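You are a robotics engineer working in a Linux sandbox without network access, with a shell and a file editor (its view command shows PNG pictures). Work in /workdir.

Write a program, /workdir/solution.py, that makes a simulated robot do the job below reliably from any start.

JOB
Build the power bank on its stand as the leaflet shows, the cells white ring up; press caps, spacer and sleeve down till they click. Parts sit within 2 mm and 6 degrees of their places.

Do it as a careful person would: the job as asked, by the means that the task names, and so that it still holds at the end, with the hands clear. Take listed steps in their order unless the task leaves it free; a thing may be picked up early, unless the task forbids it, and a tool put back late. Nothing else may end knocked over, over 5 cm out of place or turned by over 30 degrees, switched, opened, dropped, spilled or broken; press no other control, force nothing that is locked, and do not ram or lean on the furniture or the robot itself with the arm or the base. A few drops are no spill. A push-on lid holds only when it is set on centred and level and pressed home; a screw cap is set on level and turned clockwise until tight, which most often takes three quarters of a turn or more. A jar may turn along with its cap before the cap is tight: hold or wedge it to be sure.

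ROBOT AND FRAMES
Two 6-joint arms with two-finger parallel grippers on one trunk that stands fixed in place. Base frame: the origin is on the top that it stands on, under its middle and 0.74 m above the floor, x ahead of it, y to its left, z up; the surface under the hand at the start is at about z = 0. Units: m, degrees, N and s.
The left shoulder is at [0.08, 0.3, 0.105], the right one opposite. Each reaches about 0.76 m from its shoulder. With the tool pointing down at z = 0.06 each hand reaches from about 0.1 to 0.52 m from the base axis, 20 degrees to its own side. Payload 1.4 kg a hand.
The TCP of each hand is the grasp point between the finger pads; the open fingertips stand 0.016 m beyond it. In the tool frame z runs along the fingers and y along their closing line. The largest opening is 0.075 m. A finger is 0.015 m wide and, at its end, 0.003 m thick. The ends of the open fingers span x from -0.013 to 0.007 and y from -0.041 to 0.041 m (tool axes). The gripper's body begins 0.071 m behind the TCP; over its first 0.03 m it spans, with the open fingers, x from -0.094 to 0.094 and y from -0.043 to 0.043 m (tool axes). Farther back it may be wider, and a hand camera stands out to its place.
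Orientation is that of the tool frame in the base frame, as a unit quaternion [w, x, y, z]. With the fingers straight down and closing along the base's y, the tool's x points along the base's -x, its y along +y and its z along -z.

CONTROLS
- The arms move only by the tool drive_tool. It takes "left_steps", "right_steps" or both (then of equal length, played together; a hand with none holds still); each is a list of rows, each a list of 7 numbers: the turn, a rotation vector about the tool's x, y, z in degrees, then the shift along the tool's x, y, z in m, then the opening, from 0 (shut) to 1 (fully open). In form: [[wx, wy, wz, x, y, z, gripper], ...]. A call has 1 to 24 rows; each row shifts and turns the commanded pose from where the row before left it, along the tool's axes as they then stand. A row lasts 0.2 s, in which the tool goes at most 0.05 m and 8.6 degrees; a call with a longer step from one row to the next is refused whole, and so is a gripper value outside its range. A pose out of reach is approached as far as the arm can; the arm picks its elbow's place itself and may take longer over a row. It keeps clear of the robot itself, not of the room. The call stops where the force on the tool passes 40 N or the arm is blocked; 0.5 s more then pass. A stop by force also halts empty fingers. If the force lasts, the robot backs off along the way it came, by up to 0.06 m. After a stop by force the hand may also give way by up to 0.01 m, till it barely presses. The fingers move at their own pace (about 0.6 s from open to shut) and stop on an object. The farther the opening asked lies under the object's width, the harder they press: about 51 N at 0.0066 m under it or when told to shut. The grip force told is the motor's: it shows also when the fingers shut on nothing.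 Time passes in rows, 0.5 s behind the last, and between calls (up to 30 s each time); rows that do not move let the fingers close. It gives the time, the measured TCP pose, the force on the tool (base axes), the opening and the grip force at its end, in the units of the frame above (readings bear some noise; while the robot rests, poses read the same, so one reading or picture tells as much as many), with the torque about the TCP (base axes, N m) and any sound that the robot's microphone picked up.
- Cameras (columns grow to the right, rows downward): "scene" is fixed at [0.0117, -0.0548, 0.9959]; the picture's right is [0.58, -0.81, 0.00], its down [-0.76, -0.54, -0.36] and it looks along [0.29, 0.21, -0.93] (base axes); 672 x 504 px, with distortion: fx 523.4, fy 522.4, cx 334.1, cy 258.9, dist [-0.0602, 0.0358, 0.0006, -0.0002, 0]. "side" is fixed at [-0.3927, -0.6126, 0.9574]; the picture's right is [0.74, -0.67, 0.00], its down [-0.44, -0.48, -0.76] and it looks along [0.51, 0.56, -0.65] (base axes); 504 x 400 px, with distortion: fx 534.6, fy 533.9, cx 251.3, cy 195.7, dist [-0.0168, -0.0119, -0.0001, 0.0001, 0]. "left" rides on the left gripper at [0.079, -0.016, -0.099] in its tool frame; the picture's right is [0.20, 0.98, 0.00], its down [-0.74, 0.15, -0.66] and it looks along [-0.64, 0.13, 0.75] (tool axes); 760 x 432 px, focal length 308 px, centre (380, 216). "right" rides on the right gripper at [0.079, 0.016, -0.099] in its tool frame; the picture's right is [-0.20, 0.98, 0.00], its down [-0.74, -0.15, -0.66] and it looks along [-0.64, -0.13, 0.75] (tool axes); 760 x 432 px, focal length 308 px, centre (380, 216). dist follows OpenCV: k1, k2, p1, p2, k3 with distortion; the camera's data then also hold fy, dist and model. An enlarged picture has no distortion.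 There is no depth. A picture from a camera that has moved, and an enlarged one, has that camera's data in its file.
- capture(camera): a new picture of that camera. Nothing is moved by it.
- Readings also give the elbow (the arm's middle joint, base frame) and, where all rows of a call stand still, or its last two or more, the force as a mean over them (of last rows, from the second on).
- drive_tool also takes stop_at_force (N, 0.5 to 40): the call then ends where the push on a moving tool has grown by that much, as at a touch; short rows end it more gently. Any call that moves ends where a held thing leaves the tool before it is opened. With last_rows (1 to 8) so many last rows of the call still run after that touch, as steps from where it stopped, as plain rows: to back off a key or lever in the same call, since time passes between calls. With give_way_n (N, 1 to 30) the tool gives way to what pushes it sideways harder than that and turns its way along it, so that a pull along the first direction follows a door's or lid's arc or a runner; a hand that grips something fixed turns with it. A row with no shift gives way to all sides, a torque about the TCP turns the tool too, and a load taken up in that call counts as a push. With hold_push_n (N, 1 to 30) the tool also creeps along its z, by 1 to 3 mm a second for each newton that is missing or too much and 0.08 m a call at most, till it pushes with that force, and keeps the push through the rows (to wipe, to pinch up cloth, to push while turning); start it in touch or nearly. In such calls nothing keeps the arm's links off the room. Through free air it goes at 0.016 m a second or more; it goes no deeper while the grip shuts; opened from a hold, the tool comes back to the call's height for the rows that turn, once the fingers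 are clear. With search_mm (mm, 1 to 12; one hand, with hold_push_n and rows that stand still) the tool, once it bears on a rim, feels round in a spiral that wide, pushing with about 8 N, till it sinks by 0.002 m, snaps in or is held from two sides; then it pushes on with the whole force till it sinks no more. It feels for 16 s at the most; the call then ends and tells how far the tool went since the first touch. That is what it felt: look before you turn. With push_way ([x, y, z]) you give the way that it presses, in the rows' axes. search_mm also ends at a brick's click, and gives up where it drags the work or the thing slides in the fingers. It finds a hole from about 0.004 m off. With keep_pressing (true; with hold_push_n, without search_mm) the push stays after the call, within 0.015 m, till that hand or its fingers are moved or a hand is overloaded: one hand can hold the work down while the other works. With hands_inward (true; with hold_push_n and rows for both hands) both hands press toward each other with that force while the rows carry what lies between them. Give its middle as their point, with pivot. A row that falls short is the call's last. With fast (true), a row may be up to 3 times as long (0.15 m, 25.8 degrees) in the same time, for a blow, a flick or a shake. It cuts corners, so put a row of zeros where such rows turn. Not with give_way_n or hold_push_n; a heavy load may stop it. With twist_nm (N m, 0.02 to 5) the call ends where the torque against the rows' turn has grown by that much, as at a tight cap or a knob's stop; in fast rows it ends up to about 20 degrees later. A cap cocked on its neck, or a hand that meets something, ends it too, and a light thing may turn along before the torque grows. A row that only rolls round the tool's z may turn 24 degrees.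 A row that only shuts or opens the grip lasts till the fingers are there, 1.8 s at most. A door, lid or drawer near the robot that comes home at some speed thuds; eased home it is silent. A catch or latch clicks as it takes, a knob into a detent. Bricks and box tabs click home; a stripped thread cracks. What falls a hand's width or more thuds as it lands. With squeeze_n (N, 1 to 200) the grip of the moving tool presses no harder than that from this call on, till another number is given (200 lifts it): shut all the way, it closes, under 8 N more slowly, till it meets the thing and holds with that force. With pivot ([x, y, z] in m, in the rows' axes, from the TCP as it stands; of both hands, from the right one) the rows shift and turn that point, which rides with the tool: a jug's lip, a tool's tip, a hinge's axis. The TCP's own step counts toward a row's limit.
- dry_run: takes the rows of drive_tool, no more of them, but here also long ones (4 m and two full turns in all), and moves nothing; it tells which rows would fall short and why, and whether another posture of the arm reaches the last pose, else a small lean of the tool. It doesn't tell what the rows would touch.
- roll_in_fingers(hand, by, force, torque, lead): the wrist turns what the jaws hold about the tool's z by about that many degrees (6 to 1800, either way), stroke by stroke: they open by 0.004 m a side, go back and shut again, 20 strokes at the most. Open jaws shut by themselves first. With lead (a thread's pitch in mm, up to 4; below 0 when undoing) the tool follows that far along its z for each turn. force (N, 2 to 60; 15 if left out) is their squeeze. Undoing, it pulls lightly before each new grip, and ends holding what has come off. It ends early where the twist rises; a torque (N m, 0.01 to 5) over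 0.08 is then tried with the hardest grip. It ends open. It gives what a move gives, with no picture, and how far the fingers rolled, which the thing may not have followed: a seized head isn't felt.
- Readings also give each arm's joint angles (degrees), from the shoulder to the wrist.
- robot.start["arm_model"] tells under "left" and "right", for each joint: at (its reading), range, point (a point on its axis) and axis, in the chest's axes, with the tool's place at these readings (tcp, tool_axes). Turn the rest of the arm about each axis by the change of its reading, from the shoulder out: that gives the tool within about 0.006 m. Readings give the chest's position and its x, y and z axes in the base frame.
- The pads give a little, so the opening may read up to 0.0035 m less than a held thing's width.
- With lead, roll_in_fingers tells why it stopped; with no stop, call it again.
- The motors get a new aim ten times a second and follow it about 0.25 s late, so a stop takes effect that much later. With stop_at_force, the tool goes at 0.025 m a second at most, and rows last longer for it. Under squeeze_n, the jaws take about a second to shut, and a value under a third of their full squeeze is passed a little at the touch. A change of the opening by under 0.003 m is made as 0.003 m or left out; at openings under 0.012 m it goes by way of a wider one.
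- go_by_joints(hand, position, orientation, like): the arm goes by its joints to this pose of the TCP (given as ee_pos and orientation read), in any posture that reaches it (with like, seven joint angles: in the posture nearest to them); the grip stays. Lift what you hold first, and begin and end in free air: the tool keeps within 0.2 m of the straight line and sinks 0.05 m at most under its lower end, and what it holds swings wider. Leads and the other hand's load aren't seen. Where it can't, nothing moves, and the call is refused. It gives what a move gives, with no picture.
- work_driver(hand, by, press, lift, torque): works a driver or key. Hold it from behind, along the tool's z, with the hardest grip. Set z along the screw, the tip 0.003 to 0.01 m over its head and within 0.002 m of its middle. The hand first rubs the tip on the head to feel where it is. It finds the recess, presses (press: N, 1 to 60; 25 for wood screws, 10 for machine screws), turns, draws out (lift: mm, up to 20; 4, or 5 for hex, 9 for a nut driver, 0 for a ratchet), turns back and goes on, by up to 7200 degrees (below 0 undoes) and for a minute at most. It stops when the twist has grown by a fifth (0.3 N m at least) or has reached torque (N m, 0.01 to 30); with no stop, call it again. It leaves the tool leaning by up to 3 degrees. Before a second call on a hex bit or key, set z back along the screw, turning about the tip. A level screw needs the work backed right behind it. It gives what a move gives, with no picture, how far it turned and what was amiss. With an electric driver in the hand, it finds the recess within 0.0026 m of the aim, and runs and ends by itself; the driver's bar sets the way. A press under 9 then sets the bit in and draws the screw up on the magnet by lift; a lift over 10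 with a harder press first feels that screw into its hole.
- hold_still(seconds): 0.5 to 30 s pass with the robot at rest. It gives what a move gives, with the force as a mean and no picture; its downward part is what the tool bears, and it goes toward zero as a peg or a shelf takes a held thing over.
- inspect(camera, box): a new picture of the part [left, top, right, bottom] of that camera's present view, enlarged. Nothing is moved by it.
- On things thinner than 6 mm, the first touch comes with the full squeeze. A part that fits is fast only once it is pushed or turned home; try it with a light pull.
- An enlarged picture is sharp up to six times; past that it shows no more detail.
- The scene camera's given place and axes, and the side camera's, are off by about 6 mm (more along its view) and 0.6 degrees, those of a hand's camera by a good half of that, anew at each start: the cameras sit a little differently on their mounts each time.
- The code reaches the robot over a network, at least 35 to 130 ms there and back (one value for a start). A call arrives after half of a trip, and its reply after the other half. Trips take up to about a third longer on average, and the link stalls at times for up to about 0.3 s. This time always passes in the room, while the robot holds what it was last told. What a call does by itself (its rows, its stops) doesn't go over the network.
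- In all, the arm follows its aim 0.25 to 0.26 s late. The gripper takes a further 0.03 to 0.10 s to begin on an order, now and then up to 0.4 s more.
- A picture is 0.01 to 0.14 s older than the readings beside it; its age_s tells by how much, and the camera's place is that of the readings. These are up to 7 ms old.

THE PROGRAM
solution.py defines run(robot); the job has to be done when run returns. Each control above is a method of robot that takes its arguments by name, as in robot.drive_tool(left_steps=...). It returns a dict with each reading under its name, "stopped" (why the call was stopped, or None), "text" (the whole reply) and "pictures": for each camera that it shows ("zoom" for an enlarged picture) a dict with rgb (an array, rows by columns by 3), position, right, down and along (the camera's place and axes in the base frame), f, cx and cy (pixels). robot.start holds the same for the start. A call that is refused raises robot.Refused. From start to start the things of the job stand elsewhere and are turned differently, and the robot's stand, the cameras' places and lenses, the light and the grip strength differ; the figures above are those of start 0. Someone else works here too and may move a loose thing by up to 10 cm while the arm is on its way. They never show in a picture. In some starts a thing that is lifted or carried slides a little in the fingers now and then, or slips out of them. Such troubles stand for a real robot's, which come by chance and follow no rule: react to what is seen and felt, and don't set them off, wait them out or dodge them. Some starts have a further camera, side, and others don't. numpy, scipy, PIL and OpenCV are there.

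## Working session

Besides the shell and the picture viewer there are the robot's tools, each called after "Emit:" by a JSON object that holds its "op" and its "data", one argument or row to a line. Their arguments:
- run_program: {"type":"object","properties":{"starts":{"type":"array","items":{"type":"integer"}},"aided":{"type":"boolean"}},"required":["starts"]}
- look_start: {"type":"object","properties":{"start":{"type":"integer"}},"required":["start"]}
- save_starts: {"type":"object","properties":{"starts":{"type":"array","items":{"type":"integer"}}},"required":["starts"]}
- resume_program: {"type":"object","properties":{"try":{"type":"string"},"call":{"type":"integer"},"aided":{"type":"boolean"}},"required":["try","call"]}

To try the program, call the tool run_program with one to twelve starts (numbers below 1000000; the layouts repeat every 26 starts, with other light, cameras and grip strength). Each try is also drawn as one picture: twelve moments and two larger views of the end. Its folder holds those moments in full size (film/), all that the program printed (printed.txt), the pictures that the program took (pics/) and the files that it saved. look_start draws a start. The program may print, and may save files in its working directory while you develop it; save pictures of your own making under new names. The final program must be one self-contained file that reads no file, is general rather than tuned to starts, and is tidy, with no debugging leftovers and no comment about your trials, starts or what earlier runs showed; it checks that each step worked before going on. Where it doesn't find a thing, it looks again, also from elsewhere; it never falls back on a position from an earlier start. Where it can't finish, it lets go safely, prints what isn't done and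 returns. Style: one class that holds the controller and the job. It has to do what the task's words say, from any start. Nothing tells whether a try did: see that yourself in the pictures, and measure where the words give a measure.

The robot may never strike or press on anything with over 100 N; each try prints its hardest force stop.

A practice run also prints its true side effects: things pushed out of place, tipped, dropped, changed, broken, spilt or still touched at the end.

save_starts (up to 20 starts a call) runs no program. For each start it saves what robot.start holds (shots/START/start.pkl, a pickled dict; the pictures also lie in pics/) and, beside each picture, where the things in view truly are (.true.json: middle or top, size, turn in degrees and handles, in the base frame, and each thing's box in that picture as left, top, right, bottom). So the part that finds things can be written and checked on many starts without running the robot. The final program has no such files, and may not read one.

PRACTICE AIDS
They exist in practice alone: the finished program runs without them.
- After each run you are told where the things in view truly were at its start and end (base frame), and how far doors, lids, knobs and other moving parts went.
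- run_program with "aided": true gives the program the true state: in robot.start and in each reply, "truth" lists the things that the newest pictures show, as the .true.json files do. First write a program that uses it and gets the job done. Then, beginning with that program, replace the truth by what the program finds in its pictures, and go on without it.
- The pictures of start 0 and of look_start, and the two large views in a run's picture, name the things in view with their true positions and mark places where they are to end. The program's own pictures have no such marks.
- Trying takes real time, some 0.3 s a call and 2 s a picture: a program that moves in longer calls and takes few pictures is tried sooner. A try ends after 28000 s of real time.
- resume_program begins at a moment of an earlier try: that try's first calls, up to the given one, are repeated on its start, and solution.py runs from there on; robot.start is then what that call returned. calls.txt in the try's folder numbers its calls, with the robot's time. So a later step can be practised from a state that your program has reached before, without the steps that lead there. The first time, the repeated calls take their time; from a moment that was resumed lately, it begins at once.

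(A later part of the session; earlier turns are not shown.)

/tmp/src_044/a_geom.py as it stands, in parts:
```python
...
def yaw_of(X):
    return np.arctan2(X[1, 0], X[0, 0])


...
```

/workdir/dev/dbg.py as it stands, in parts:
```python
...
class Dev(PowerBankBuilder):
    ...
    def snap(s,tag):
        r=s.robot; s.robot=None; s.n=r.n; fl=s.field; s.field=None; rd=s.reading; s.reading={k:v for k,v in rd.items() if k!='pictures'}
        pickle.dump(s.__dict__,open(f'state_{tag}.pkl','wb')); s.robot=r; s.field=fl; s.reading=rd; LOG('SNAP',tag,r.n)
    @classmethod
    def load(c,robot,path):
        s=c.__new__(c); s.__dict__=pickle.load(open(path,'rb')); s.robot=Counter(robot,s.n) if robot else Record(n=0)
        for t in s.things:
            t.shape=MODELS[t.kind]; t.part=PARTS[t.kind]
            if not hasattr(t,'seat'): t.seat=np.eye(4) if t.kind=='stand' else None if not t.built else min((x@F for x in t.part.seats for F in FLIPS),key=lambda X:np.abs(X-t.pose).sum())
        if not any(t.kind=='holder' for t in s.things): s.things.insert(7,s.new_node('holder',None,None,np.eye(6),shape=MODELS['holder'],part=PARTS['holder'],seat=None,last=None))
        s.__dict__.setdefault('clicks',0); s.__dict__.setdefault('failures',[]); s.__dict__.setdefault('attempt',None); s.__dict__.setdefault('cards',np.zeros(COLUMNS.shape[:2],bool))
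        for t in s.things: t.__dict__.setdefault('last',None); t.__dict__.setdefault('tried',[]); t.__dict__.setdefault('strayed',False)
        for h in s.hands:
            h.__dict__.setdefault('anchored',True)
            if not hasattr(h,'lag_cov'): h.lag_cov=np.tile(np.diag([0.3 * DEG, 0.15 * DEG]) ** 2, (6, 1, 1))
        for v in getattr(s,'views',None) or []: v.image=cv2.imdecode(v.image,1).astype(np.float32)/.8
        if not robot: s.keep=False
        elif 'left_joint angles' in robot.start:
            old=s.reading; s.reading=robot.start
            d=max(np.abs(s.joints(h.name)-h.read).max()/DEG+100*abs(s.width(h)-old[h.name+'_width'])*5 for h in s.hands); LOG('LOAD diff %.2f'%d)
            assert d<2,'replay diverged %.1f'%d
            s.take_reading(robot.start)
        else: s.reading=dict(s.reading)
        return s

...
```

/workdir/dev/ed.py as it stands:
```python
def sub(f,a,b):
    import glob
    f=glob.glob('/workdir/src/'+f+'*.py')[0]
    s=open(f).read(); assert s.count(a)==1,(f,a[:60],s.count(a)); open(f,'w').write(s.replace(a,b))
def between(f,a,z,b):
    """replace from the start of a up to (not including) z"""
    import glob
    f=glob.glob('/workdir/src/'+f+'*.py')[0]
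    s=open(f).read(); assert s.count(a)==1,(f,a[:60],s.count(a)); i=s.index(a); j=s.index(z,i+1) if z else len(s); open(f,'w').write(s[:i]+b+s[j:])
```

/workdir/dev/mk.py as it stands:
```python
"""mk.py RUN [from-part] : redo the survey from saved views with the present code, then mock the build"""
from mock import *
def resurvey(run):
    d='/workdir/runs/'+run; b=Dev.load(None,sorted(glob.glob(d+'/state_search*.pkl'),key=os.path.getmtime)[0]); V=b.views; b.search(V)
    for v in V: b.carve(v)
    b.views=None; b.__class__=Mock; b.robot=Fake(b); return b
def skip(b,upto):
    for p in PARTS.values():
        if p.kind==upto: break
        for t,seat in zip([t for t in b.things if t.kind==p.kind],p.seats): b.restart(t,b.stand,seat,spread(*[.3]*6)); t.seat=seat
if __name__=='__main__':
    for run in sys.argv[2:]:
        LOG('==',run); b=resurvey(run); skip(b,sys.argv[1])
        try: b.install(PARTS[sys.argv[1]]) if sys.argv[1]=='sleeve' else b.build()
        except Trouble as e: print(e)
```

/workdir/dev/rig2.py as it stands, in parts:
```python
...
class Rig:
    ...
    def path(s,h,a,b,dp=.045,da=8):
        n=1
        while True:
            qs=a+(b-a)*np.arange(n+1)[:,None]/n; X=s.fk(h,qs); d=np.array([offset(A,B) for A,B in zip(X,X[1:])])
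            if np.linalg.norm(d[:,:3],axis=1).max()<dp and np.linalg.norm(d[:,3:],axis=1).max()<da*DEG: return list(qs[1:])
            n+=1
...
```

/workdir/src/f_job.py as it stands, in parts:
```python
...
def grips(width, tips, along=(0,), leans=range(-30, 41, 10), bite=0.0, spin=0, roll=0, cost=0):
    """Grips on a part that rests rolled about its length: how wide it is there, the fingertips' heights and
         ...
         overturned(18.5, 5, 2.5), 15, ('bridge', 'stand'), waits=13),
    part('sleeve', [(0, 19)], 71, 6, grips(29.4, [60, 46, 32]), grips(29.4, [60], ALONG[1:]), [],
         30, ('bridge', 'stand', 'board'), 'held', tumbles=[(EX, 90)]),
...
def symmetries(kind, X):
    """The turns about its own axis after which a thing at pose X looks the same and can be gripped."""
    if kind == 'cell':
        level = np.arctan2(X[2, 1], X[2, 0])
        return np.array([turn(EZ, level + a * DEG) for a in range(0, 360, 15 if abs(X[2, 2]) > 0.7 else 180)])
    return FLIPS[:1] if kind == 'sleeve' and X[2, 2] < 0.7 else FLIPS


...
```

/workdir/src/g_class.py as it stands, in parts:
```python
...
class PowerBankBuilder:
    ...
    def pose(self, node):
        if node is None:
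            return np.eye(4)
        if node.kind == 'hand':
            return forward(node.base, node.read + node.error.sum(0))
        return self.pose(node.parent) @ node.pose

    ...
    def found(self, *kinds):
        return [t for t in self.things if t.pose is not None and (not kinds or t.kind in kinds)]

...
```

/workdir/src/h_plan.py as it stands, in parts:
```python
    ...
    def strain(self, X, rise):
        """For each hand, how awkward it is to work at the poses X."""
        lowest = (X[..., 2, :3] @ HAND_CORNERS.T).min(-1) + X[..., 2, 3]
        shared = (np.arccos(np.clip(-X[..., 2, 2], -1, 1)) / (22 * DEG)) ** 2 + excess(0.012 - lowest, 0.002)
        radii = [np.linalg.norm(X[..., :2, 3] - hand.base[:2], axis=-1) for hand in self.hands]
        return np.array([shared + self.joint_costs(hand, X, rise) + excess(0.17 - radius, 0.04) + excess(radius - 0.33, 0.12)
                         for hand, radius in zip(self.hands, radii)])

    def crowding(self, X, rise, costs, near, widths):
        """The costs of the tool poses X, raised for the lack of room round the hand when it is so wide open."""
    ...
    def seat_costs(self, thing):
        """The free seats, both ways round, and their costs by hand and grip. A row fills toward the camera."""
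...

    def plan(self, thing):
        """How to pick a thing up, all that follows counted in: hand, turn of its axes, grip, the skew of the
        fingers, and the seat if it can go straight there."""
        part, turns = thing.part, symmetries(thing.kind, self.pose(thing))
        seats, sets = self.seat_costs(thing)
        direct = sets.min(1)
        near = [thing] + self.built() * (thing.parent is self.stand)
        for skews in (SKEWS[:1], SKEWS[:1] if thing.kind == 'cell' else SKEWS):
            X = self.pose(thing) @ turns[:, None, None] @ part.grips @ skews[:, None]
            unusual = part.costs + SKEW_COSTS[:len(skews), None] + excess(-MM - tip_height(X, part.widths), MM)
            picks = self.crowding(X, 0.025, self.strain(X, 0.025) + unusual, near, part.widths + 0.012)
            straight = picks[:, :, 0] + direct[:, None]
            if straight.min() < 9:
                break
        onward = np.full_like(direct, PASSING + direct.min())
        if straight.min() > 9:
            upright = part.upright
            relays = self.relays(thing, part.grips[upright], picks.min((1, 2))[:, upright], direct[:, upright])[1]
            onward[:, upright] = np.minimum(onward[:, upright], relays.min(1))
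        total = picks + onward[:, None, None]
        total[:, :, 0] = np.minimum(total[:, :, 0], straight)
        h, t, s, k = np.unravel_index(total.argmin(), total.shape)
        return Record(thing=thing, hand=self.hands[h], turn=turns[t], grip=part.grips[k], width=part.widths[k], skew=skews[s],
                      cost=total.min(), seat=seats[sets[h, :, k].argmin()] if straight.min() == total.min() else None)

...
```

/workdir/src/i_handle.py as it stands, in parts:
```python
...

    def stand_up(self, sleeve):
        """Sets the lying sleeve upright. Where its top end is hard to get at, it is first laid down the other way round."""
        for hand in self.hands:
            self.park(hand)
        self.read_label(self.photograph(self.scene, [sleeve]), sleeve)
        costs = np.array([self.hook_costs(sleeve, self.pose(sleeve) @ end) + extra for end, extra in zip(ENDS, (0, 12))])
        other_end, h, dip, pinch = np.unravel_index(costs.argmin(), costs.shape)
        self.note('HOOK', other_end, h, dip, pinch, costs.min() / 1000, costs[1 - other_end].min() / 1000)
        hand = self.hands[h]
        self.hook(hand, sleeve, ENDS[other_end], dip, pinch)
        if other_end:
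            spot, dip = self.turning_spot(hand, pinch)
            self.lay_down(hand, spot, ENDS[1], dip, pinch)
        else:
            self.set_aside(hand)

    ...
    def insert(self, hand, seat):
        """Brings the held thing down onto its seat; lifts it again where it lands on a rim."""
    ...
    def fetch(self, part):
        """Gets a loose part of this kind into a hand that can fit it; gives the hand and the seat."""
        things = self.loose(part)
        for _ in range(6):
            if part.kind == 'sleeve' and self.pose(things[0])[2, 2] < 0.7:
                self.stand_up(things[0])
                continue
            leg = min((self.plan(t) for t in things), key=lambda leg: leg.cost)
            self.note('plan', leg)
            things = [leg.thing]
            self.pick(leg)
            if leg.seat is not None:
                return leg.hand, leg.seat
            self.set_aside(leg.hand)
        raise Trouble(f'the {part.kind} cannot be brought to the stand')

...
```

```bash
cd /workdir; head -70 runs/040_start2/log.txt | cut -c1-140; sed -n 831,900p /tmp/mock.log | cut -c1-140 | grep -v "   mv"
```

```text
2    mv l 10 t3 d [0.0 -33.2 27.1 2.1 0.8 0.7] miss [-0.20 -0.52 0.26 -0.24 -0.10 0.10] F [1.5 -0.2 1.1]
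6    mv r 10 t7 d [-0.0 -34.0 29.0 0.8 -0.6 -0.8] miss [-0.30 -0.42 0.06 0.06 -0.10 -0.20] F [0.7 -0.2 0.4]
9    mv l 2 t8 d [0.6 0.5 -0.4 0.2 0.1 -0.1] miss [0.30 0.78 0.16 -0.04 -0.10 -0.00] F [-1.1 -0.6 0.2]
10    mv r 2 t9 d [-0.3 0.4 -0.1 -0.1 0.1 0.2] miss [0.00 0.88 0.06 -0.24 -0.00 0.00] F [0.5 0.9 0.0]
23    mv l 11 t14 d [-45.3 -0.8 -0.2 0.0 0.1 -0.0] miss [0.20 -0.42 -0.04 -0.14 -0.20 0.70] F [-0.6 0.8 -1.2]
24    mv r 11 t16 d [45.1 -0.9 -0.1 0.2 0.0 0.0] miss [-0.10 -0.12 0.26 0.26 0.50 -0.40] F [1.0 0.4 0.0]
SNAP search36 36
36 adopt stand kept f307 OK m0.88 s1.00 [0.0 0.0 0.0 0.0 0.0 0.0]
36 observe stand scene f1923 OK m0.77 s1.00 [21.4 18.6 3.3 0.6 -0.7 2.5]
36 observe stand kept f307 OK m0.83 s1.00 [0.1 -15.6 7.4 -0.8 -1.7 1.1]
36 observe stand kept f307 NO None
36 observe stand scene f1923 NO m0.15 s1.00 [21.7 16.9 -1.1 0.4 -0.5 2.7]
36 adopt plate kept f307 OK m1.00 s1.00 [0.0 0.0 0.0 0.0 0.0 0.0]
36 observe plate scene f1923 NO m0.36 s1.00 [53.4 20.4 6.1 0.5 -1.5 1.2]
36 observe plate kept f307 NO m0.12 s1.00 [-7.0 -20.3 -6.7 -0.3 0.7 -1.6]
36 observe plate scene f1923 NO m0.10 s1.00 [23.6 -79.3 36.8 -1.9 -1.2 -6.7]
36 adopt sleeve scene f1923 OK m0.84 s1.00 [0.0 0.0 0.0 0.0 0.0 0.0]
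36 observe sleeve kept f307 OK m0.84 s0.89 [-35.2 -1.1 -0.3 0.4 -0.9 0.2]
36 observe sleeve kept f307 OK m0.88 s0.42 [-36.7 -0.0 5.7 -0.3 -1.6 -0.1]
36 observe sleeve kept f307 NO None
36 observe sleeve scene f1923 NO m0.24 s1.00 [0.1 0.3 -0.2 -0.0 0.1 0.2]
36 adopt top cap scene f1923 OK m1.00 s1.00 [0.0 0.0 0.0 0.0 0.0 0.0]
36 observe top cap scene f1923 OK m1.00 s1.00 [0.5 -0.1 -1.6 -0.0 -0.1 0.0]
36 observe top cap kept f307 OK m0.73 s0.38 [-38.0 -27.5 0.7 0.2 0.3 -2.7]
36 observe top cap kept f307 OK m0.90 s1.00 [5.2 -6.0 9.2 -0.1 0.6 -4.4]
36 adopt bridge scene f1923 OK m0.99 s1.00 [0.0 0.0 0.0 0.0 0.0 0.0]
36 observe bridge kept f307 OK m0.77 s0.78 [5.1 -27.2 -0.6 -1.3 0.5 -1.2]
36 observe bridge kept f307 OK m1.00 s0.18 [-0.3 -0.1 -1.4 0.3 0.1 0.5]
36 observe bridge scene f1923 OK m0.94 s1.00 [-0.2 0.5 1.3 -0.0 -0.0 -0.0]
36 adopt board scene f1923 OK m0.87 s1.00 [0.0 0.0 0.0 0.0 0.0 0.0]
36 observe board kept f307 OK m0.79 s1.00 [-26.4 -17.6 -0.2 0.1 0.5 -1.4]
36 observe board scene f1923 OK m0.70 s1.00 [-0.0 0.3 0.6 -0.0 -0.1 0.2]
36 observe board kept f307 NO m0.28 s0.98 [-0.9 -1.8 2.2 -0.2 -0.3 -0.3]
36 adopt spacer scene f1923 OK m0.66 s1.00 [0.0 0.0 0.0 0.0 0.0 0.0]
36 observe spacer kept f307 OK m0.69 s0.92 [-29.1 -4.2 0.9 -0.3 0.2 -1.0]
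36 observe spacer scene f1923 NO m0.50 s1.00 [-0.1 -0.3 -0.1 -0.1 -0.0 0.0]
36 observe spacer kept f307 NO m0.50 s1.00 [-12.0 -11.3 0.9 -0.3 0.6 -1.3]
36 observe spacer kept f307 NO None
36 adopt holder scene f1923 OK m0.90 s1.00 [0.0 0.0 0.0 0.0 0.0 0.0]
36 observe holder kept f307 OK m0.95 s0.93 [-21.9 -13.7 1.7 -0.2 0.1 -0.8]
36 observe holder kept f307 OK m1.00 s0.20 [-6.5 -6.2 0.1 -0.9 -0.1 -0.3]
36 observe holder kept f307 NO m0.54 s0.92 [0.5 -9.0 -1.2 0.6 -0.4 -1.1]
36 observe holder kept f307 OK m0.99 s0.70 [0.2 -1.1 -0.1 0.5 -0.0 0.8]
36 observe holder scene f1923 OK m0.61 s1.00 [-0.1 0.3 0.9 -0.1 0.0 -0.3]
36 adopt foot cap kept f307 OK m0.82 s0.69 [0.0 0.0 0.0 0.0 0.0 0.0]
36 observe foot cap scene f1923 NO m0.49 s1.00 [-19.7 -6.4 -0.5 0.1 0.1 -1.1]
36 observe foot cap scene f1923 NO m0.32 s1.00 [-15.4 -6.8 0.1 0.1 0.0 -0.8]
36 adopt dust cap scene f1923 OK m1.00 s1.00 [0.0 0.0 0.0 0.0 0.0 0.0]
36 observe dust cap scene f1923 OK m1.00 s1.00 [-0.0 -0.0 -0.2 0.0 -0.0 -0.4]
36 observe dust cap kept f307 NO m0.31 s0.76 [0.7 0.8 1.0 -0.1 -0.2 0.3]
36 adopt dust cap scene f1923 OK m0.95 s1.00 [0.0 0.0 0.0 0.0 0.0 0.0]
36 observe dust cap kept f307 NO m0.59 s1.00 [-1.6 -0.4 -4.2 0.9 0.4 -0.6]
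36 observe dust cap kept f307 NO None
36 observe dust cap scene f1923 OK m1.00 s1.00 [0.0 -0.0 -0.2 0.0 -0.0 -1.2]
36 observe dust cap kept f307 OK m0.80 s1.00 [8.5 1.0 -2.4 0.5 -0.1 0.7]
36 observe dust cap kept f307 NO m0.50 s0.53 [3.1 0.2 -3.0 0.4 -0.0 0.3]
36 adopt cell scene f1923 OK m1.00 s1.00 [0.0 0.0 0.0 0.0 0.0 0.0]
36 observe cell kept f307 OK m0.84 s1.00 [-1.4 -1.5 4.2 0.6 0.6 0.5]
36 observe cell scene f1923 OK m0.98 s1.00 [-0.0 0.0 0.2 0.0 0.0 -0.0]
36 adopt cell scene f1923 OK m0.96 s1.00 [0.0 0.0 0.0 0.0 0.0 0.0]
36 observe cell kept f307 OK m0.89 s0.44 [0.2 -1.0 1.8 -0.6 2.1 1.0]
36 observe cell kept f307 NO m0.19 s1.00 [6.7 0.0 2.1 -0.3 -0.1 -0.3]
36 observe cell kept f307 NO None
36 observe cell scene f1923 NO m0.36 s1.00 [0.0 0.1 -0.0 -0.0 0.1 0.0]
36 adopt cell scene f1923 OK m0.96 s1.00 [0.0 0.0 0.0 0.0 0.0 0.0]
36 observe cell kept f307 NO m0.06 s1.00 [-1.2 -1.2 0.1 -0.0 -0.1 -0.1]
36 observe cell kept f307 OK m0.98 s1.00 [3.3 -1.2 0.1 0.7 1.2 1.2]
36 observe cell scene f1923 OK m0.92 s1.00 [-0.1 0.0 0.0 0.0 -0.1 -0.0]
36 adopt cell scene f1923 OK m0.94 s1.00 [0.0 0.0 0.0 0.0 0.0 0.0]
36 observe cell scene f1923 OK m0.88 s1.00 [0.1 -0.0 0.1 0.0 0.0 -0.0]
0 observe board scene f1923 OK m0.75 s1.00 [-0.1 0.3 0.5 0.0 -0.1 0.1]
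0 observe board kept f307 NO m0.36 s1.00 [0.7 2.2 2.3 0.1 -0.4 0.3]
0 adopt spacer kept f307 OK m0.73 s1.00 [0.0 0.0 0.0 0.0 0.0 0.0]
0 observe spacer kept f307 OK m0.72 s0.93 [5.4 11.8 -3.6 0.5 -0.5 0.8]
0 observe spacer scene f1923 NO m0.49 s1.00 [4.5 16.5 -0.4 -0.0 -0.5 -0.2]
0 observe spacer kept f307 NO None
0 observe spacer scene f1923 OK m0.68 s1.00 [4.7 17.0 -0.2 0.1 -0.5 -0.1]
0 adopt holder scene f1923 OK m0.90 s1.00 [0.0 0.0 0.0 0.0 0.0 0.0]
0 observe holder kept f307 OK m0.96 s0.93 [2.6 -5.5 -2.0 0.2 0.0 0.5]
0 observe holder kept f307 OK m1.00 s0.21 [-6.8 -5.1 -0.5 -0.8 -0.0 -0.3]
0 observe holder kept f307 NO m0.27 s0.93 [1.9 -2.6 -0.5 0.2 -0.3 -0.2]
0 observe holder kept f307 OK m0.98 s0.70 [0.5 -1.0 -0.0 0.5 -0.0 0.7]
0 observe holder scene f1923 OK m0.62 s1.00 [-0.2 0.3 0.9 -0.1 0.0 -0.3]
0 adopt foot cap kept f307 OK m0.81 s0.70 [0.0 0.0 0.0 0.0 0.0 0.0]
0 observe foot cap scene f1923 NO m0.49 s1.00 [-19.9 -5.7 -0.5 0.0 0.1 -1.0]
0 observe foot cap scene f1923 NO m0.39 s1.00 [-20.0 -6.1 -0.1 0.1 0.1 -0.3]
0 adopt dust cap scene f1923 OK m1.00 s1.00 [0.0 0.0 0.0 0.0 0.0 0.0]
0 observe dust cap kept f307 OK m1.00 s1.00 [-0.4 0.4 -1.8 0.4 0.2 -0.5]
0 observe dust cap kept f307 NO None
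0 observe dust cap scene f1923 OK m1.00 s1.00 [0.1 -0.1 -0.1 0.0 -0.0 -0.0]
0 observe dust cap kept f307 OK m0.75 s1.00 [5.2 -2.9 2.6 -0.3 0.1 0.5]
0 observe dust cap kept f307 NO None
0 adopt dust cap scene f1923 OK m1.00 s1.00 [0.0 0.0 0.0 0.0 0.0 0.0]
0 observe dust cap scene f1923 OK m1.00 s1.00 [-0.0 -0.0 -0.2 0.0 -0.0 0.5]
0 observe dust cap kept f307 NO m0.60 s0.71 [0.4 0.5 3.3 -0.5 -0.4 0.0]
0 adopt cell scene f1923 OK m0.98 s1.00 [0.0 0.0 0.0 0.0 0.0 0.0]
0 observe cell kept f307 NO m0.06 s1.00 [-1.3 -0.6 -0.1 -0.0 -0.1 -0.1]
0 observe cell kept f307 OK m0.98 s1.00 [3.5 -1.3 0.3 0.6 1.3 1.2]
0 observe cell scene f1923 OK m0.90 s1.00 [-0.1 -0.0 0.1 -0.0 -0.1 0.0]
0 adopt cell scene f1923 OK m0.96 s1.00 [0.0 0.0 0.0 0.0 0.0 0.0]
0 observe cell scene f1923 OK m0.88 s1.00 [-0.0 0.2 0.0 0.2 0.0 -0.0]
0 observe cell kept f307 NO m0.08 s0.82 [-0.8 -0.5 -0.2 -0.0 -0.0 -0.1]
0 observe cell kept f307 OK m0.86 s0.57 [1.0 -0.2 -0.4 0.3 0.1 0.2]
0 adopt cell scene f1923 OK m0.96 s1.00 [0.0 0.0 0.0 0.0 0.0 0.0]
0 observe cell kept f307 OK m0.84 s1.00 [0.1 0.2 2.1 0.3 -0.1 0.0]
0 observe cell scene f1923 OK m0.96 s1.00 [-0.1 0.0 0.1 0.0 0.0 -0.0]
0 adopt cell scene f1923 OK m0.94 s1.00 [0.0 0.0 0.0 0.0 0.0 0.0]
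0 observe cell scene f1923 OK m0.92 s1.00 [-0.1 0.1 0.2 0.1 0.1 -0.0]
0 observe cell kept f307 OK m1.00 s0.74 [8.5 4.2 1.7 -0.1 0.5 0.4]
0 observe cell kept f307 OK m0.91 s1.00 [-0.0 0.4 1.4 0.2 -0.0 0.1]
0 adopt cell scene f1923 OK m0.92 s1.00 [0.0 0.0 0.0 0.0 0.0 0.0]
0 observe cell kept f307 OK m0.92 s0.44 [-0.5 -0.6 0.7 -0.2 0.3 0.0]
0 observe cell kept f307 OK m0.88 s1.00 [0.2 -1.4 1.7 -0.2 -0.3 -0.2]
0 observe cell kept f307 NO None
0 observe cell scene f1923 NO m0.34 s1.00 [-0.0 0.3 -0.1 0.0 0.1 0.0]
0 observe stand scene f1923 OK m0.76 s1.00 [-0.1 -0.9 1.0 -0.0 -0.1 0.2]
0 observe stand kept f307 OK m0.83 s1.00 [-0.0 -0.9 0.7 -0.0 0.0 -0.0]
0 observe stand kept f307 NO None
0 observe stand scene f1923 NO m0.15 s1.00 [-0.0 -0.1 0.1 0.0 -0.0 0.1]
0 observe plate scene f1923 NO m0.40 s1.00 [0.8 0.2 0.4 0.0 -0.0 0.0]
0 observe plate kept f307 OK m0.91 s1.00 [0.1 -0.0 2.7 -0.1 -0.3 -0.0]
0 observe plate scene f1923 NO m0.33 s1.00 [0.6 0.3 0.4 0.0 -0.0 0.1]
0 observe sleeve kept f307 OK m0.86 s0.85 [-0.6 -0.2 -0.1 -0.1 0.2 0.3]
0 observe sleeve kept f307 OK m0.84 s0.07 [0.1 -1.0 0.3 0.2 0.1 0.1]
0 observe sleeve kept f307 OK m0.88 s0.41 [-0.6 -0.1 0.1 -0.2 -0.2 0.1]
0 observe sleeve kept f307 OK m1.00 s0.17 [0.0 -0.5 -0.0 0.1 -0.0 0.1]
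0 observe sleeve scene f1923 NO m0.24 s0.98 [-0.0 -0.0 -0.1 0.0 0.0 0.0]
0 observe top cap kept f307 OK m0.86 s0.86 [0.1 -0.1 -0.2 0.1 -0.1 -0.1]
0 observe bridge kept f307 OK m1.00 s0.89 [0.3 0.2 0.6 -0.0 0.0 -0.0]
0 observe board scene f1923 OK m0.78 s1.00 [-0.1 0.2 0.2 0.0 -0.0 0.1]
0 observe board kept f307 NO m0.44 s1.00 [0.1 0.3 -0.4 0.0 -0.0 -0.0]
0 observe spacer kept f307 OK m0.73 s0.92 [-0.5 -0.7 0.1 -0.0 -0.0 -0.0]
0 observe spacer scene f1923 NO m0.50 s1.00 [-0.1 -0.0 -0.2 -0.1 0.0 -0.2]
0 observe spacer kept f307 NO None
0 observe spacer scene f1923 OK m0.68 s1.00 [-0.0 0.2 -0.1 0.0 0.0 -0.3]
0 observe holder kept f307 OK m0.99 s0.83 [0.2 -0.1 -0.0 0.1 0.1 -0.0]
0 observe holder scene f1923 OK m0.62 s1.00 [-0.2 0.1 0.5 -0.1 0.0 -0.2]
0 observe foot cap kept f307 NO None
0 observe foot cap scene f1923 NO m0.48 s1.00 [1.3 0.8 -0.5 -0.0 -0.0 0.7]
0 observe foot cap scene f1923 NO m0.40 s1.00 [1.3 0.6 -0.3 -0.0 -0.0 0.8]
```

```bash
cd /workdir; awk '/== 040_start2/{f=1} f' /tmp/mock.log | grep -E "PLAN|HOOK|TROUBLE|turning|==" | cut -c1-170 | head -40; ls runs/040_start2 | grep -v view | head -30
```

```text
== 040_start2
0 PLAN foot cap [176 449 13] tilt 0 left w29 skew [0 0] tip [0 0 3] lean -0 roll 0 cost 0.0 seat 0/1
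26 PLAN plate [231 455 13] tilt 0 left w21 skew [0 0] tip [0 0 -1] lean 0 roll -0 cost 0.0 seat 0/1
43 PLAN spacer [428 260 -0] tilt 0 left w22 skew [0 0] tip [0 0 10] lean -0 roll -0 cost 0.1 seat 0/1
61 PLAN cell [150 129 0] tilt 0 left w18 skew [0 0] tip [0 0 50] lean 0 roll -0 cost 0.0 seat 42/1
82 PLAN cell [170 -7 0] tilt 0 left w18 skew [0 0] tip [0 0 50] lean 0 roll -0 cost 0.0 seat 21/1
103 PLAN cell [291 39 0] tilt 0 left w18 skew [0 0] tip [0 0 50] lean 0 roll 0 cost 0.0 seat 0/1
124 PLAN cell [137 174 0] tilt 0 left w18 skew [0 0] tip [0 0 50] lean 0 roll -0 cost 0.3 seat -21/1
144 PLAN cell [215 -90 0] tilt 0 left w18 skew [0 0] tip [0 0 50] lean 0 roll -0 cost 0.7 seat -42/1
162 PLAN bridge [205 164 0] tilt 0 left w25 skew [0 0] tip [0 0 3] lean -0 roll 0 cost 0.0 seat 0/1
182 PLAN board [344 464 13] tilt 0 left w18 skew [0 0] tip [0 0 -2] lean 0 roll 0 cost 0.0 seat 0/-1
204 HOOK 1 0 1 20 18.73 783.90
214 turning [209 -13 15] 6.54
226 HOOK 0 1 0 20 2.01 14.43
244 PLAN sleeve [230 10 0] tilt 0 left w29 skew [0 0] tip [0 0 60] lean 0 roll 0 cost 11.6 aside
260 PLAN sleeve [230 10 0] tilt 0 left w29 skew [0 0] tip [0 0 60] lean 0 roll 0 cost 11.6 aside
275 PLAN sleeve [230 10 0] tilt 0 left w29 skew [0 0] tip [0 0 60] lean 0 roll 0 cost 11.6 aside
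290 PLAN sleeve [230 10 0] tilt 0 left w29 skew [0 0] tip [0 0 60] lean 0 roll 0 cost 11.6 aside
calls.txt
film
film.png
log.txt
moves.pkl
obs.pkl
pics
printed.txt
solution.py
state_close123.pkl
state_close156.pkl
state_close196.pkl
state_close228.pkl
state_close259.pkl
state_close291.pkl
state_close324.pkl
state_close364.pkl
state_close73.pkl
state_search114.pkl
state_search146.pkl
state_search188.pkl
state_search220.pkl
state_search251.pkl
state_search283.pkl
state_search314.pkl
state_search356.pkl
state_search36.pkl
state_search63.pkl
state_survey.pkl
```

```bash
cd /workdir/dev; export OMP_NUM_THREADS=1; python3 - <<'E'
import re
s=open('dbg.py').read()
s=s.replace("r=s.robot; s.robot=None; s.n=r.n;","r=s.robot; s.robot=None; sb=s.__dict__.pop('setbacks',None); s.n=r.n;")
s=s.replace("s.robot=r; s.field=fl; s.reading=rd;","s.robot=r; s.setbacks=sb; s.field=fl; s.reading=rd;")
s=s.replace("        for t in s.things:\n            t.shape=MODELS","        s.setbacks=(Trouble,np.linalg.LinAlgError)+((robot.Refused,) if robot else ())\n        for t in s.things:\n            t.shape=MODELS")
open('dbg.py','w').write(s)
E
cat > /tmp/t1.py <<'E'
import sys; sys.path.insert(0,'/workdir/dev')
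from mk import *
b=resurvey('040_start2'); skip(b,'sleeve')
t=b.found('sleeve')[0]
b.stand_up(t); b.stand_up(t)
part=t.part
seats,sets=b.seat_costs(t); print(b.pose(b.stand)[:3,3],yaw_of(b.pose(b.stand))/DEG, b.pose(t)[:3,3],yaw_of(b.pose(t))/DEG)
print(sets.min(1).round(1))
turns=symmetries('sleeve',b.pose(t))
X=b.pose(t)@turns[:,None]@part.grips
picks=b.crowding(X,.025,b.strain(X,.025)+part.costs,[t],part.widths+.012)
print(picks.round(0))
E
python3 /tmp/t1.py
```

```text
[ 0.316  0.246 -0.   ] 85.42001436302277 [0.23 0.01 0.  ] 29.999999999999996
[[364.7 361.5 360.3 361.1 360.6 362.4 367.3 377.  359.6 356.9 355.8 356.4 356.1 357.6 361.7 369.8 355.8 353.6   3.4 353.    2.8 354.1 357.3 364.    inf   inf   inf   inf   inf   inf   inf   inf
    inf   inf   inf   inf   inf   inf   inf   inf]
 [523.2 630.9 630.  629.9 630.  630.5 631.5 633.6 521.6 630.9 630.  629.9 630.  630.5 631.5 633.6 520.9 630.9 630.  629.9 630.  630.5 631.5 633.4   inf   inf   inf   inf   inf   inf   inf   inf
    inf   inf   inf   inf   inf   inf   inf   inf]]
[[[  2.   1.   0.   0.   0.   1.   2. 357.   3.   1.   0.   0.   0.   1.   2.   5.  48.  31.  12.   0.   0.   1.   3.  19.  12.   4.   3.   3.   3.   4. 358. 366.   7.   4.   3.   3.   3.   4.   5.
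     7.]
  [  2.   1.   0.   0.   0.   1.   3. 357.   3.   1.   0.   0.   0.   1.   2.   5.  48.  31.  12.   0.   0.   1.   3.  20.  12.   4.   3.   3.   3.   4. 358. 367.  10.   4.   3.   3.   3.   4.   5.
     7.]]

 [[632. 386. 356.   0.   0.   1.   2.   3. 446. 376. 353.   0.   0.   1.   2.   3. 422. 368.  13.   0.   0.   1.   3.  19. 405. 371.   5.   3.   3.   4.   5.   7. 630. 636. 372.   4.   4.   4.   5.
     7.]
  [406. 411. 420. 434. 451. 471. 495. 523. 406. 411. 420. 434. 451. 471. 495. 523. 406. 411. 420. 434. 451. 471. 495. 522. 428. 432. 440. 452. 468. 487. 511. 631. 390. 396. 407. 421. 439. 461. 486.
   515.]]]
```

```bash
cd /workdir/dev; export OMP_NUM_THREADS=1; python3 - <<'E'
from ed import *
sub('f',"grips(29.4, [60, 46, 32]), grips","grips(29.4, [60, 46, 33]) + grips(29.4, [25], leans=(0, 10), cost=1), grips")
sub('h','''    def plan(self, thing):
        """How to pick a thing up, all that follows counted in: hand, turn of its axes, grip, the skew of the
        fingers, and the seat if it can go straight there."""''','''    def plan(self, thing, reluctance=0):
        """How to pick a thing up, all that follows counted in: hand, turn of its axes, grip, the skew of the
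        fingers, and the seat if it can go straight there. The reluctance is an extra cost of any detour."""''')
sub('h',"total = picks + onward[:, None, None]","total = picks + onward[:, None, None] + reluctance")
sub('i',"    def stand_up(self, sleeve):","    def stand_up(self, sleeve, reluctance):")
sub('i',"zip(ENDS, (0, 12))])","zip(ENDS, (0, 12 + reluctance))])")
sub('i','''        for _ in range(6):
            if part.kind == 'sleeve' and self.pose(things[0])[2, 2] < 0.7:
                self.stand_up(things[0])
                continue
            leg = min((self.plan(t) for t in things), key=lambda leg: leg.cost)''','''        for reluctance in (0, 6, 12, 24, 48, 96):
            if part.kind == 'sleeve' and self.pose(things[0])[2, 2] < 0.7:
                self.stand_up(things[0], 3 * reluctance)
                continue
            leg = min((self.plan(t, reluctance) for t in things), key=lambda leg: leg.cost)''')
E
(time python3 mk.py "foot cap" $(cat /tmp/runs.txt)) 2>&1 | tail -12; grep -E "PLAN|HOOK|TROUBLE|turning|==|OUT OF|meeting" /tmp/mock.log | awk '/PLAN/{ if ($0 ~ /aside/ || $0 ~ /sleeve/ || $(NF-2)+0>8) print; next} {print}' | cut -c1-130
```

```text
                                             ^^^^^^^^^^^^^^^^^^^^^^^^^^^^^^^^^^^^^^^^^^^^^^^^^^
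  File "ALL", line 1634, in crowding
    room = self.clearance(hand, q, near, width).min(0)
           ~~~~~~~~~~~~~~^^^^^^^^^^^^^^^^^^^^^^
  File "ALL", line 1553, in clearance
    return np.minimum((gaps - radii - spare).min(-1), body_room(hand, q + hand.sag) - 0.004)
                                                                          ^^^^^^^^
AttributeError: 'types.SimpleNamespace' object has no attribute 'sag'

real	7m7.865s
user	7m4.119s
sys	0m6.691s
== 039_start0
190 PLAN sleeve [454 -31 -0] tilt 0 right w29 skew [0 0] tip [0 0 48] lean 30 roll -0 cost 6.6 seat 0/1
262 PLAN dust cap [125 168 0] tilt 0 left w20 skew [0 0] tip [0 0 4] lean 0 roll -0 cost 8.6 aside
== 035_start1
201 HOOK 0 1 2 36 10.81 15.09
220 PLAN sleeve [230 -80 0] tilt 0 left w29 skew [0 0] tip [0 0 34] lean 10 roll 0 cost 0.9 seat 0/-1
== 040_start2
204 HOOK 1 0 1 20 18.73 783.90
214 turning [209 -13 15] 6.54
226 HOOK 0 1 0 20 2.01 32.43
244 PLAN sleeve [230 10 0] tilt 0 left w29 skew [0 0] tip [0 0 26] lean 10 roll 0 cost 8.0 seat 0/-1
290 PLAN dust cap [195 266 0] tilt 0 left w20 skew [0 0] tip [0 0 5] lean -10 roll 0 cost 11.1 aside
332 PLAN dust cap [536 -44 -0] tilt 0 right w20 skew [0 0] tip [0 0 6] lean 30 roll 0 cost 19.1 aside
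== 040_start3
194 PLAN sleeve [413 -205 0] tilt 0 right w29 skew [0 0] tip [0 0 34] lean 20 roll 0 cost 2.3 seat 0/-1
== 036_start4
134 PLAN cell [467 -118 0] tilt 0 right w18 skew [0 0] tip [-1 0 50] lean -10 roll 0 cost 9.5 aside
209 HOOK 0 0 1 20 9.17 941.52
227 PLAN sleeve [290 70 0] tilt 0 left w29 skew [0 0] tip [0 0 47] lean 10 roll 0 cost 0.4 seat 0/-1
294 PLAN dust cap [473 257 0] tilt 0 left w12 skew [0 0] tip [0 0 8] lean 40 roll -0 cost 8.1 seat -26/-1
== 045_start5
190 HOOK 1 1 0 7 17.76 27.16
201 turning [230 27 15] 7.83
212 HOOK 0 0 0 23 2.31 32.22
230 PLAN sleeve [260 130 0] tilt 0 left w29 skew [0 0] tip [0 0 33] lean 0 roll 0 cost 0.4 seat 0/1
303 PLAN dust cap [120 268 -0] tilt 0 right w12 skew [-30 0] tip [0 0 6] lean 10 roll 29 cost 36.7 aside
== 045_start6
199 HOOK 1 1 1 39 18.26 789.29
209 turning [410 -187 15] 9.32
219 HOOK 0 1 1 18 2.62 33.55
237 PLAN sleeve [260 -110 0] tilt 0 right w29 skew [0 0] tip [0 0 34] lean 10 roll 0 cost 0.5 seat 0/1
== 033_start7
134 PLAN cell [423 -133 -0] tilt 0 right w18 skew [0 0] tip [0 0 50] lean 0 roll -0 cost 8.0 aside
211 PLAN sleeve [450 200 -0] tilt 0 left w29 skew [0 0] tip [0 0 33] lean -0 roll 0 cost 0.7 seat 0/-1
== 040_start8
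203 HOOK 0 1 2 33 100.60 671.53
223 PLAN sleeve [200 -20 0] tilt 0 left w29 skew [0 0] tip [0 0 34] lean 10 roll 0 cost 0.8 seat 0/-1
== 036_start9
203 HOOK 1 0 1 4 16.86 928.92
213 turning [359 93 15] 9.51
222 HOOK 0 0 0 27 4.74 32.70
240 PLAN sleeve [290 100 0] tilt 0 left w29 skew [0 0] tip [0 0 33] lean 0 roll 0 cost 0.4 seat 0/-1
== 033_start10
196 PLAN sleeve [468 -69 -0] tilt 0 right w29 skew [0 0] tip [0 0 62] lean 30 roll -0 cost 6.2 seat 0/1
== 039_start11
202 HOOK 0 1 0 18 2.80 262.99
220 PLAN sleeve [200 -20 0] tilt 0 left w29 skew [0 0] tip [0 0 47] lean 10 roll 0 cost 0.5 seat 0/-1
== 039_start14
43 PLAN spacer [125 -192 0] tilt 0 right w22 skew [0 0] tip [32 0 10] lean -0 roll -0 cost 12.0 aside
221 HOOK 0 1 1 9 3.37 15.73
240 PLAN sleeve [170 -20 0] tilt 0 left w29 skew [0 0] tip [0 0 34] lean 20 roll 0 cost 2.6 seat 0/-1
== 036_start17
197 HOOK 0 1 1 21 7.65 939.97
216 PLAN sleeve [200 -50 0] tilt 0 left w29 skew [0 0] tip [0 0 34] lean 10 roll 0 cost 0.7 seat 0/-1
236 PLAN top cap [80 75 1] tilt 0 left w29 skew [0 0] tip [-32 0 4] lean 10 roll 0 cost 12.2 seat 0/-1
== 017_start19
```

```bash
cd /workdir; cat > dev/sol_full.py <<'E'
import sys; sys.path.insert(0,'/workdir/dev')
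from dbg import *
class Full(Dev):
    def build(s): s.snap('survey'); super().build()
def run(robot):
    Full(robot).run()
E
cp dev/sol_full.py solution.py; cp -r src /tmp/src_046
```

```text
(no output)
```

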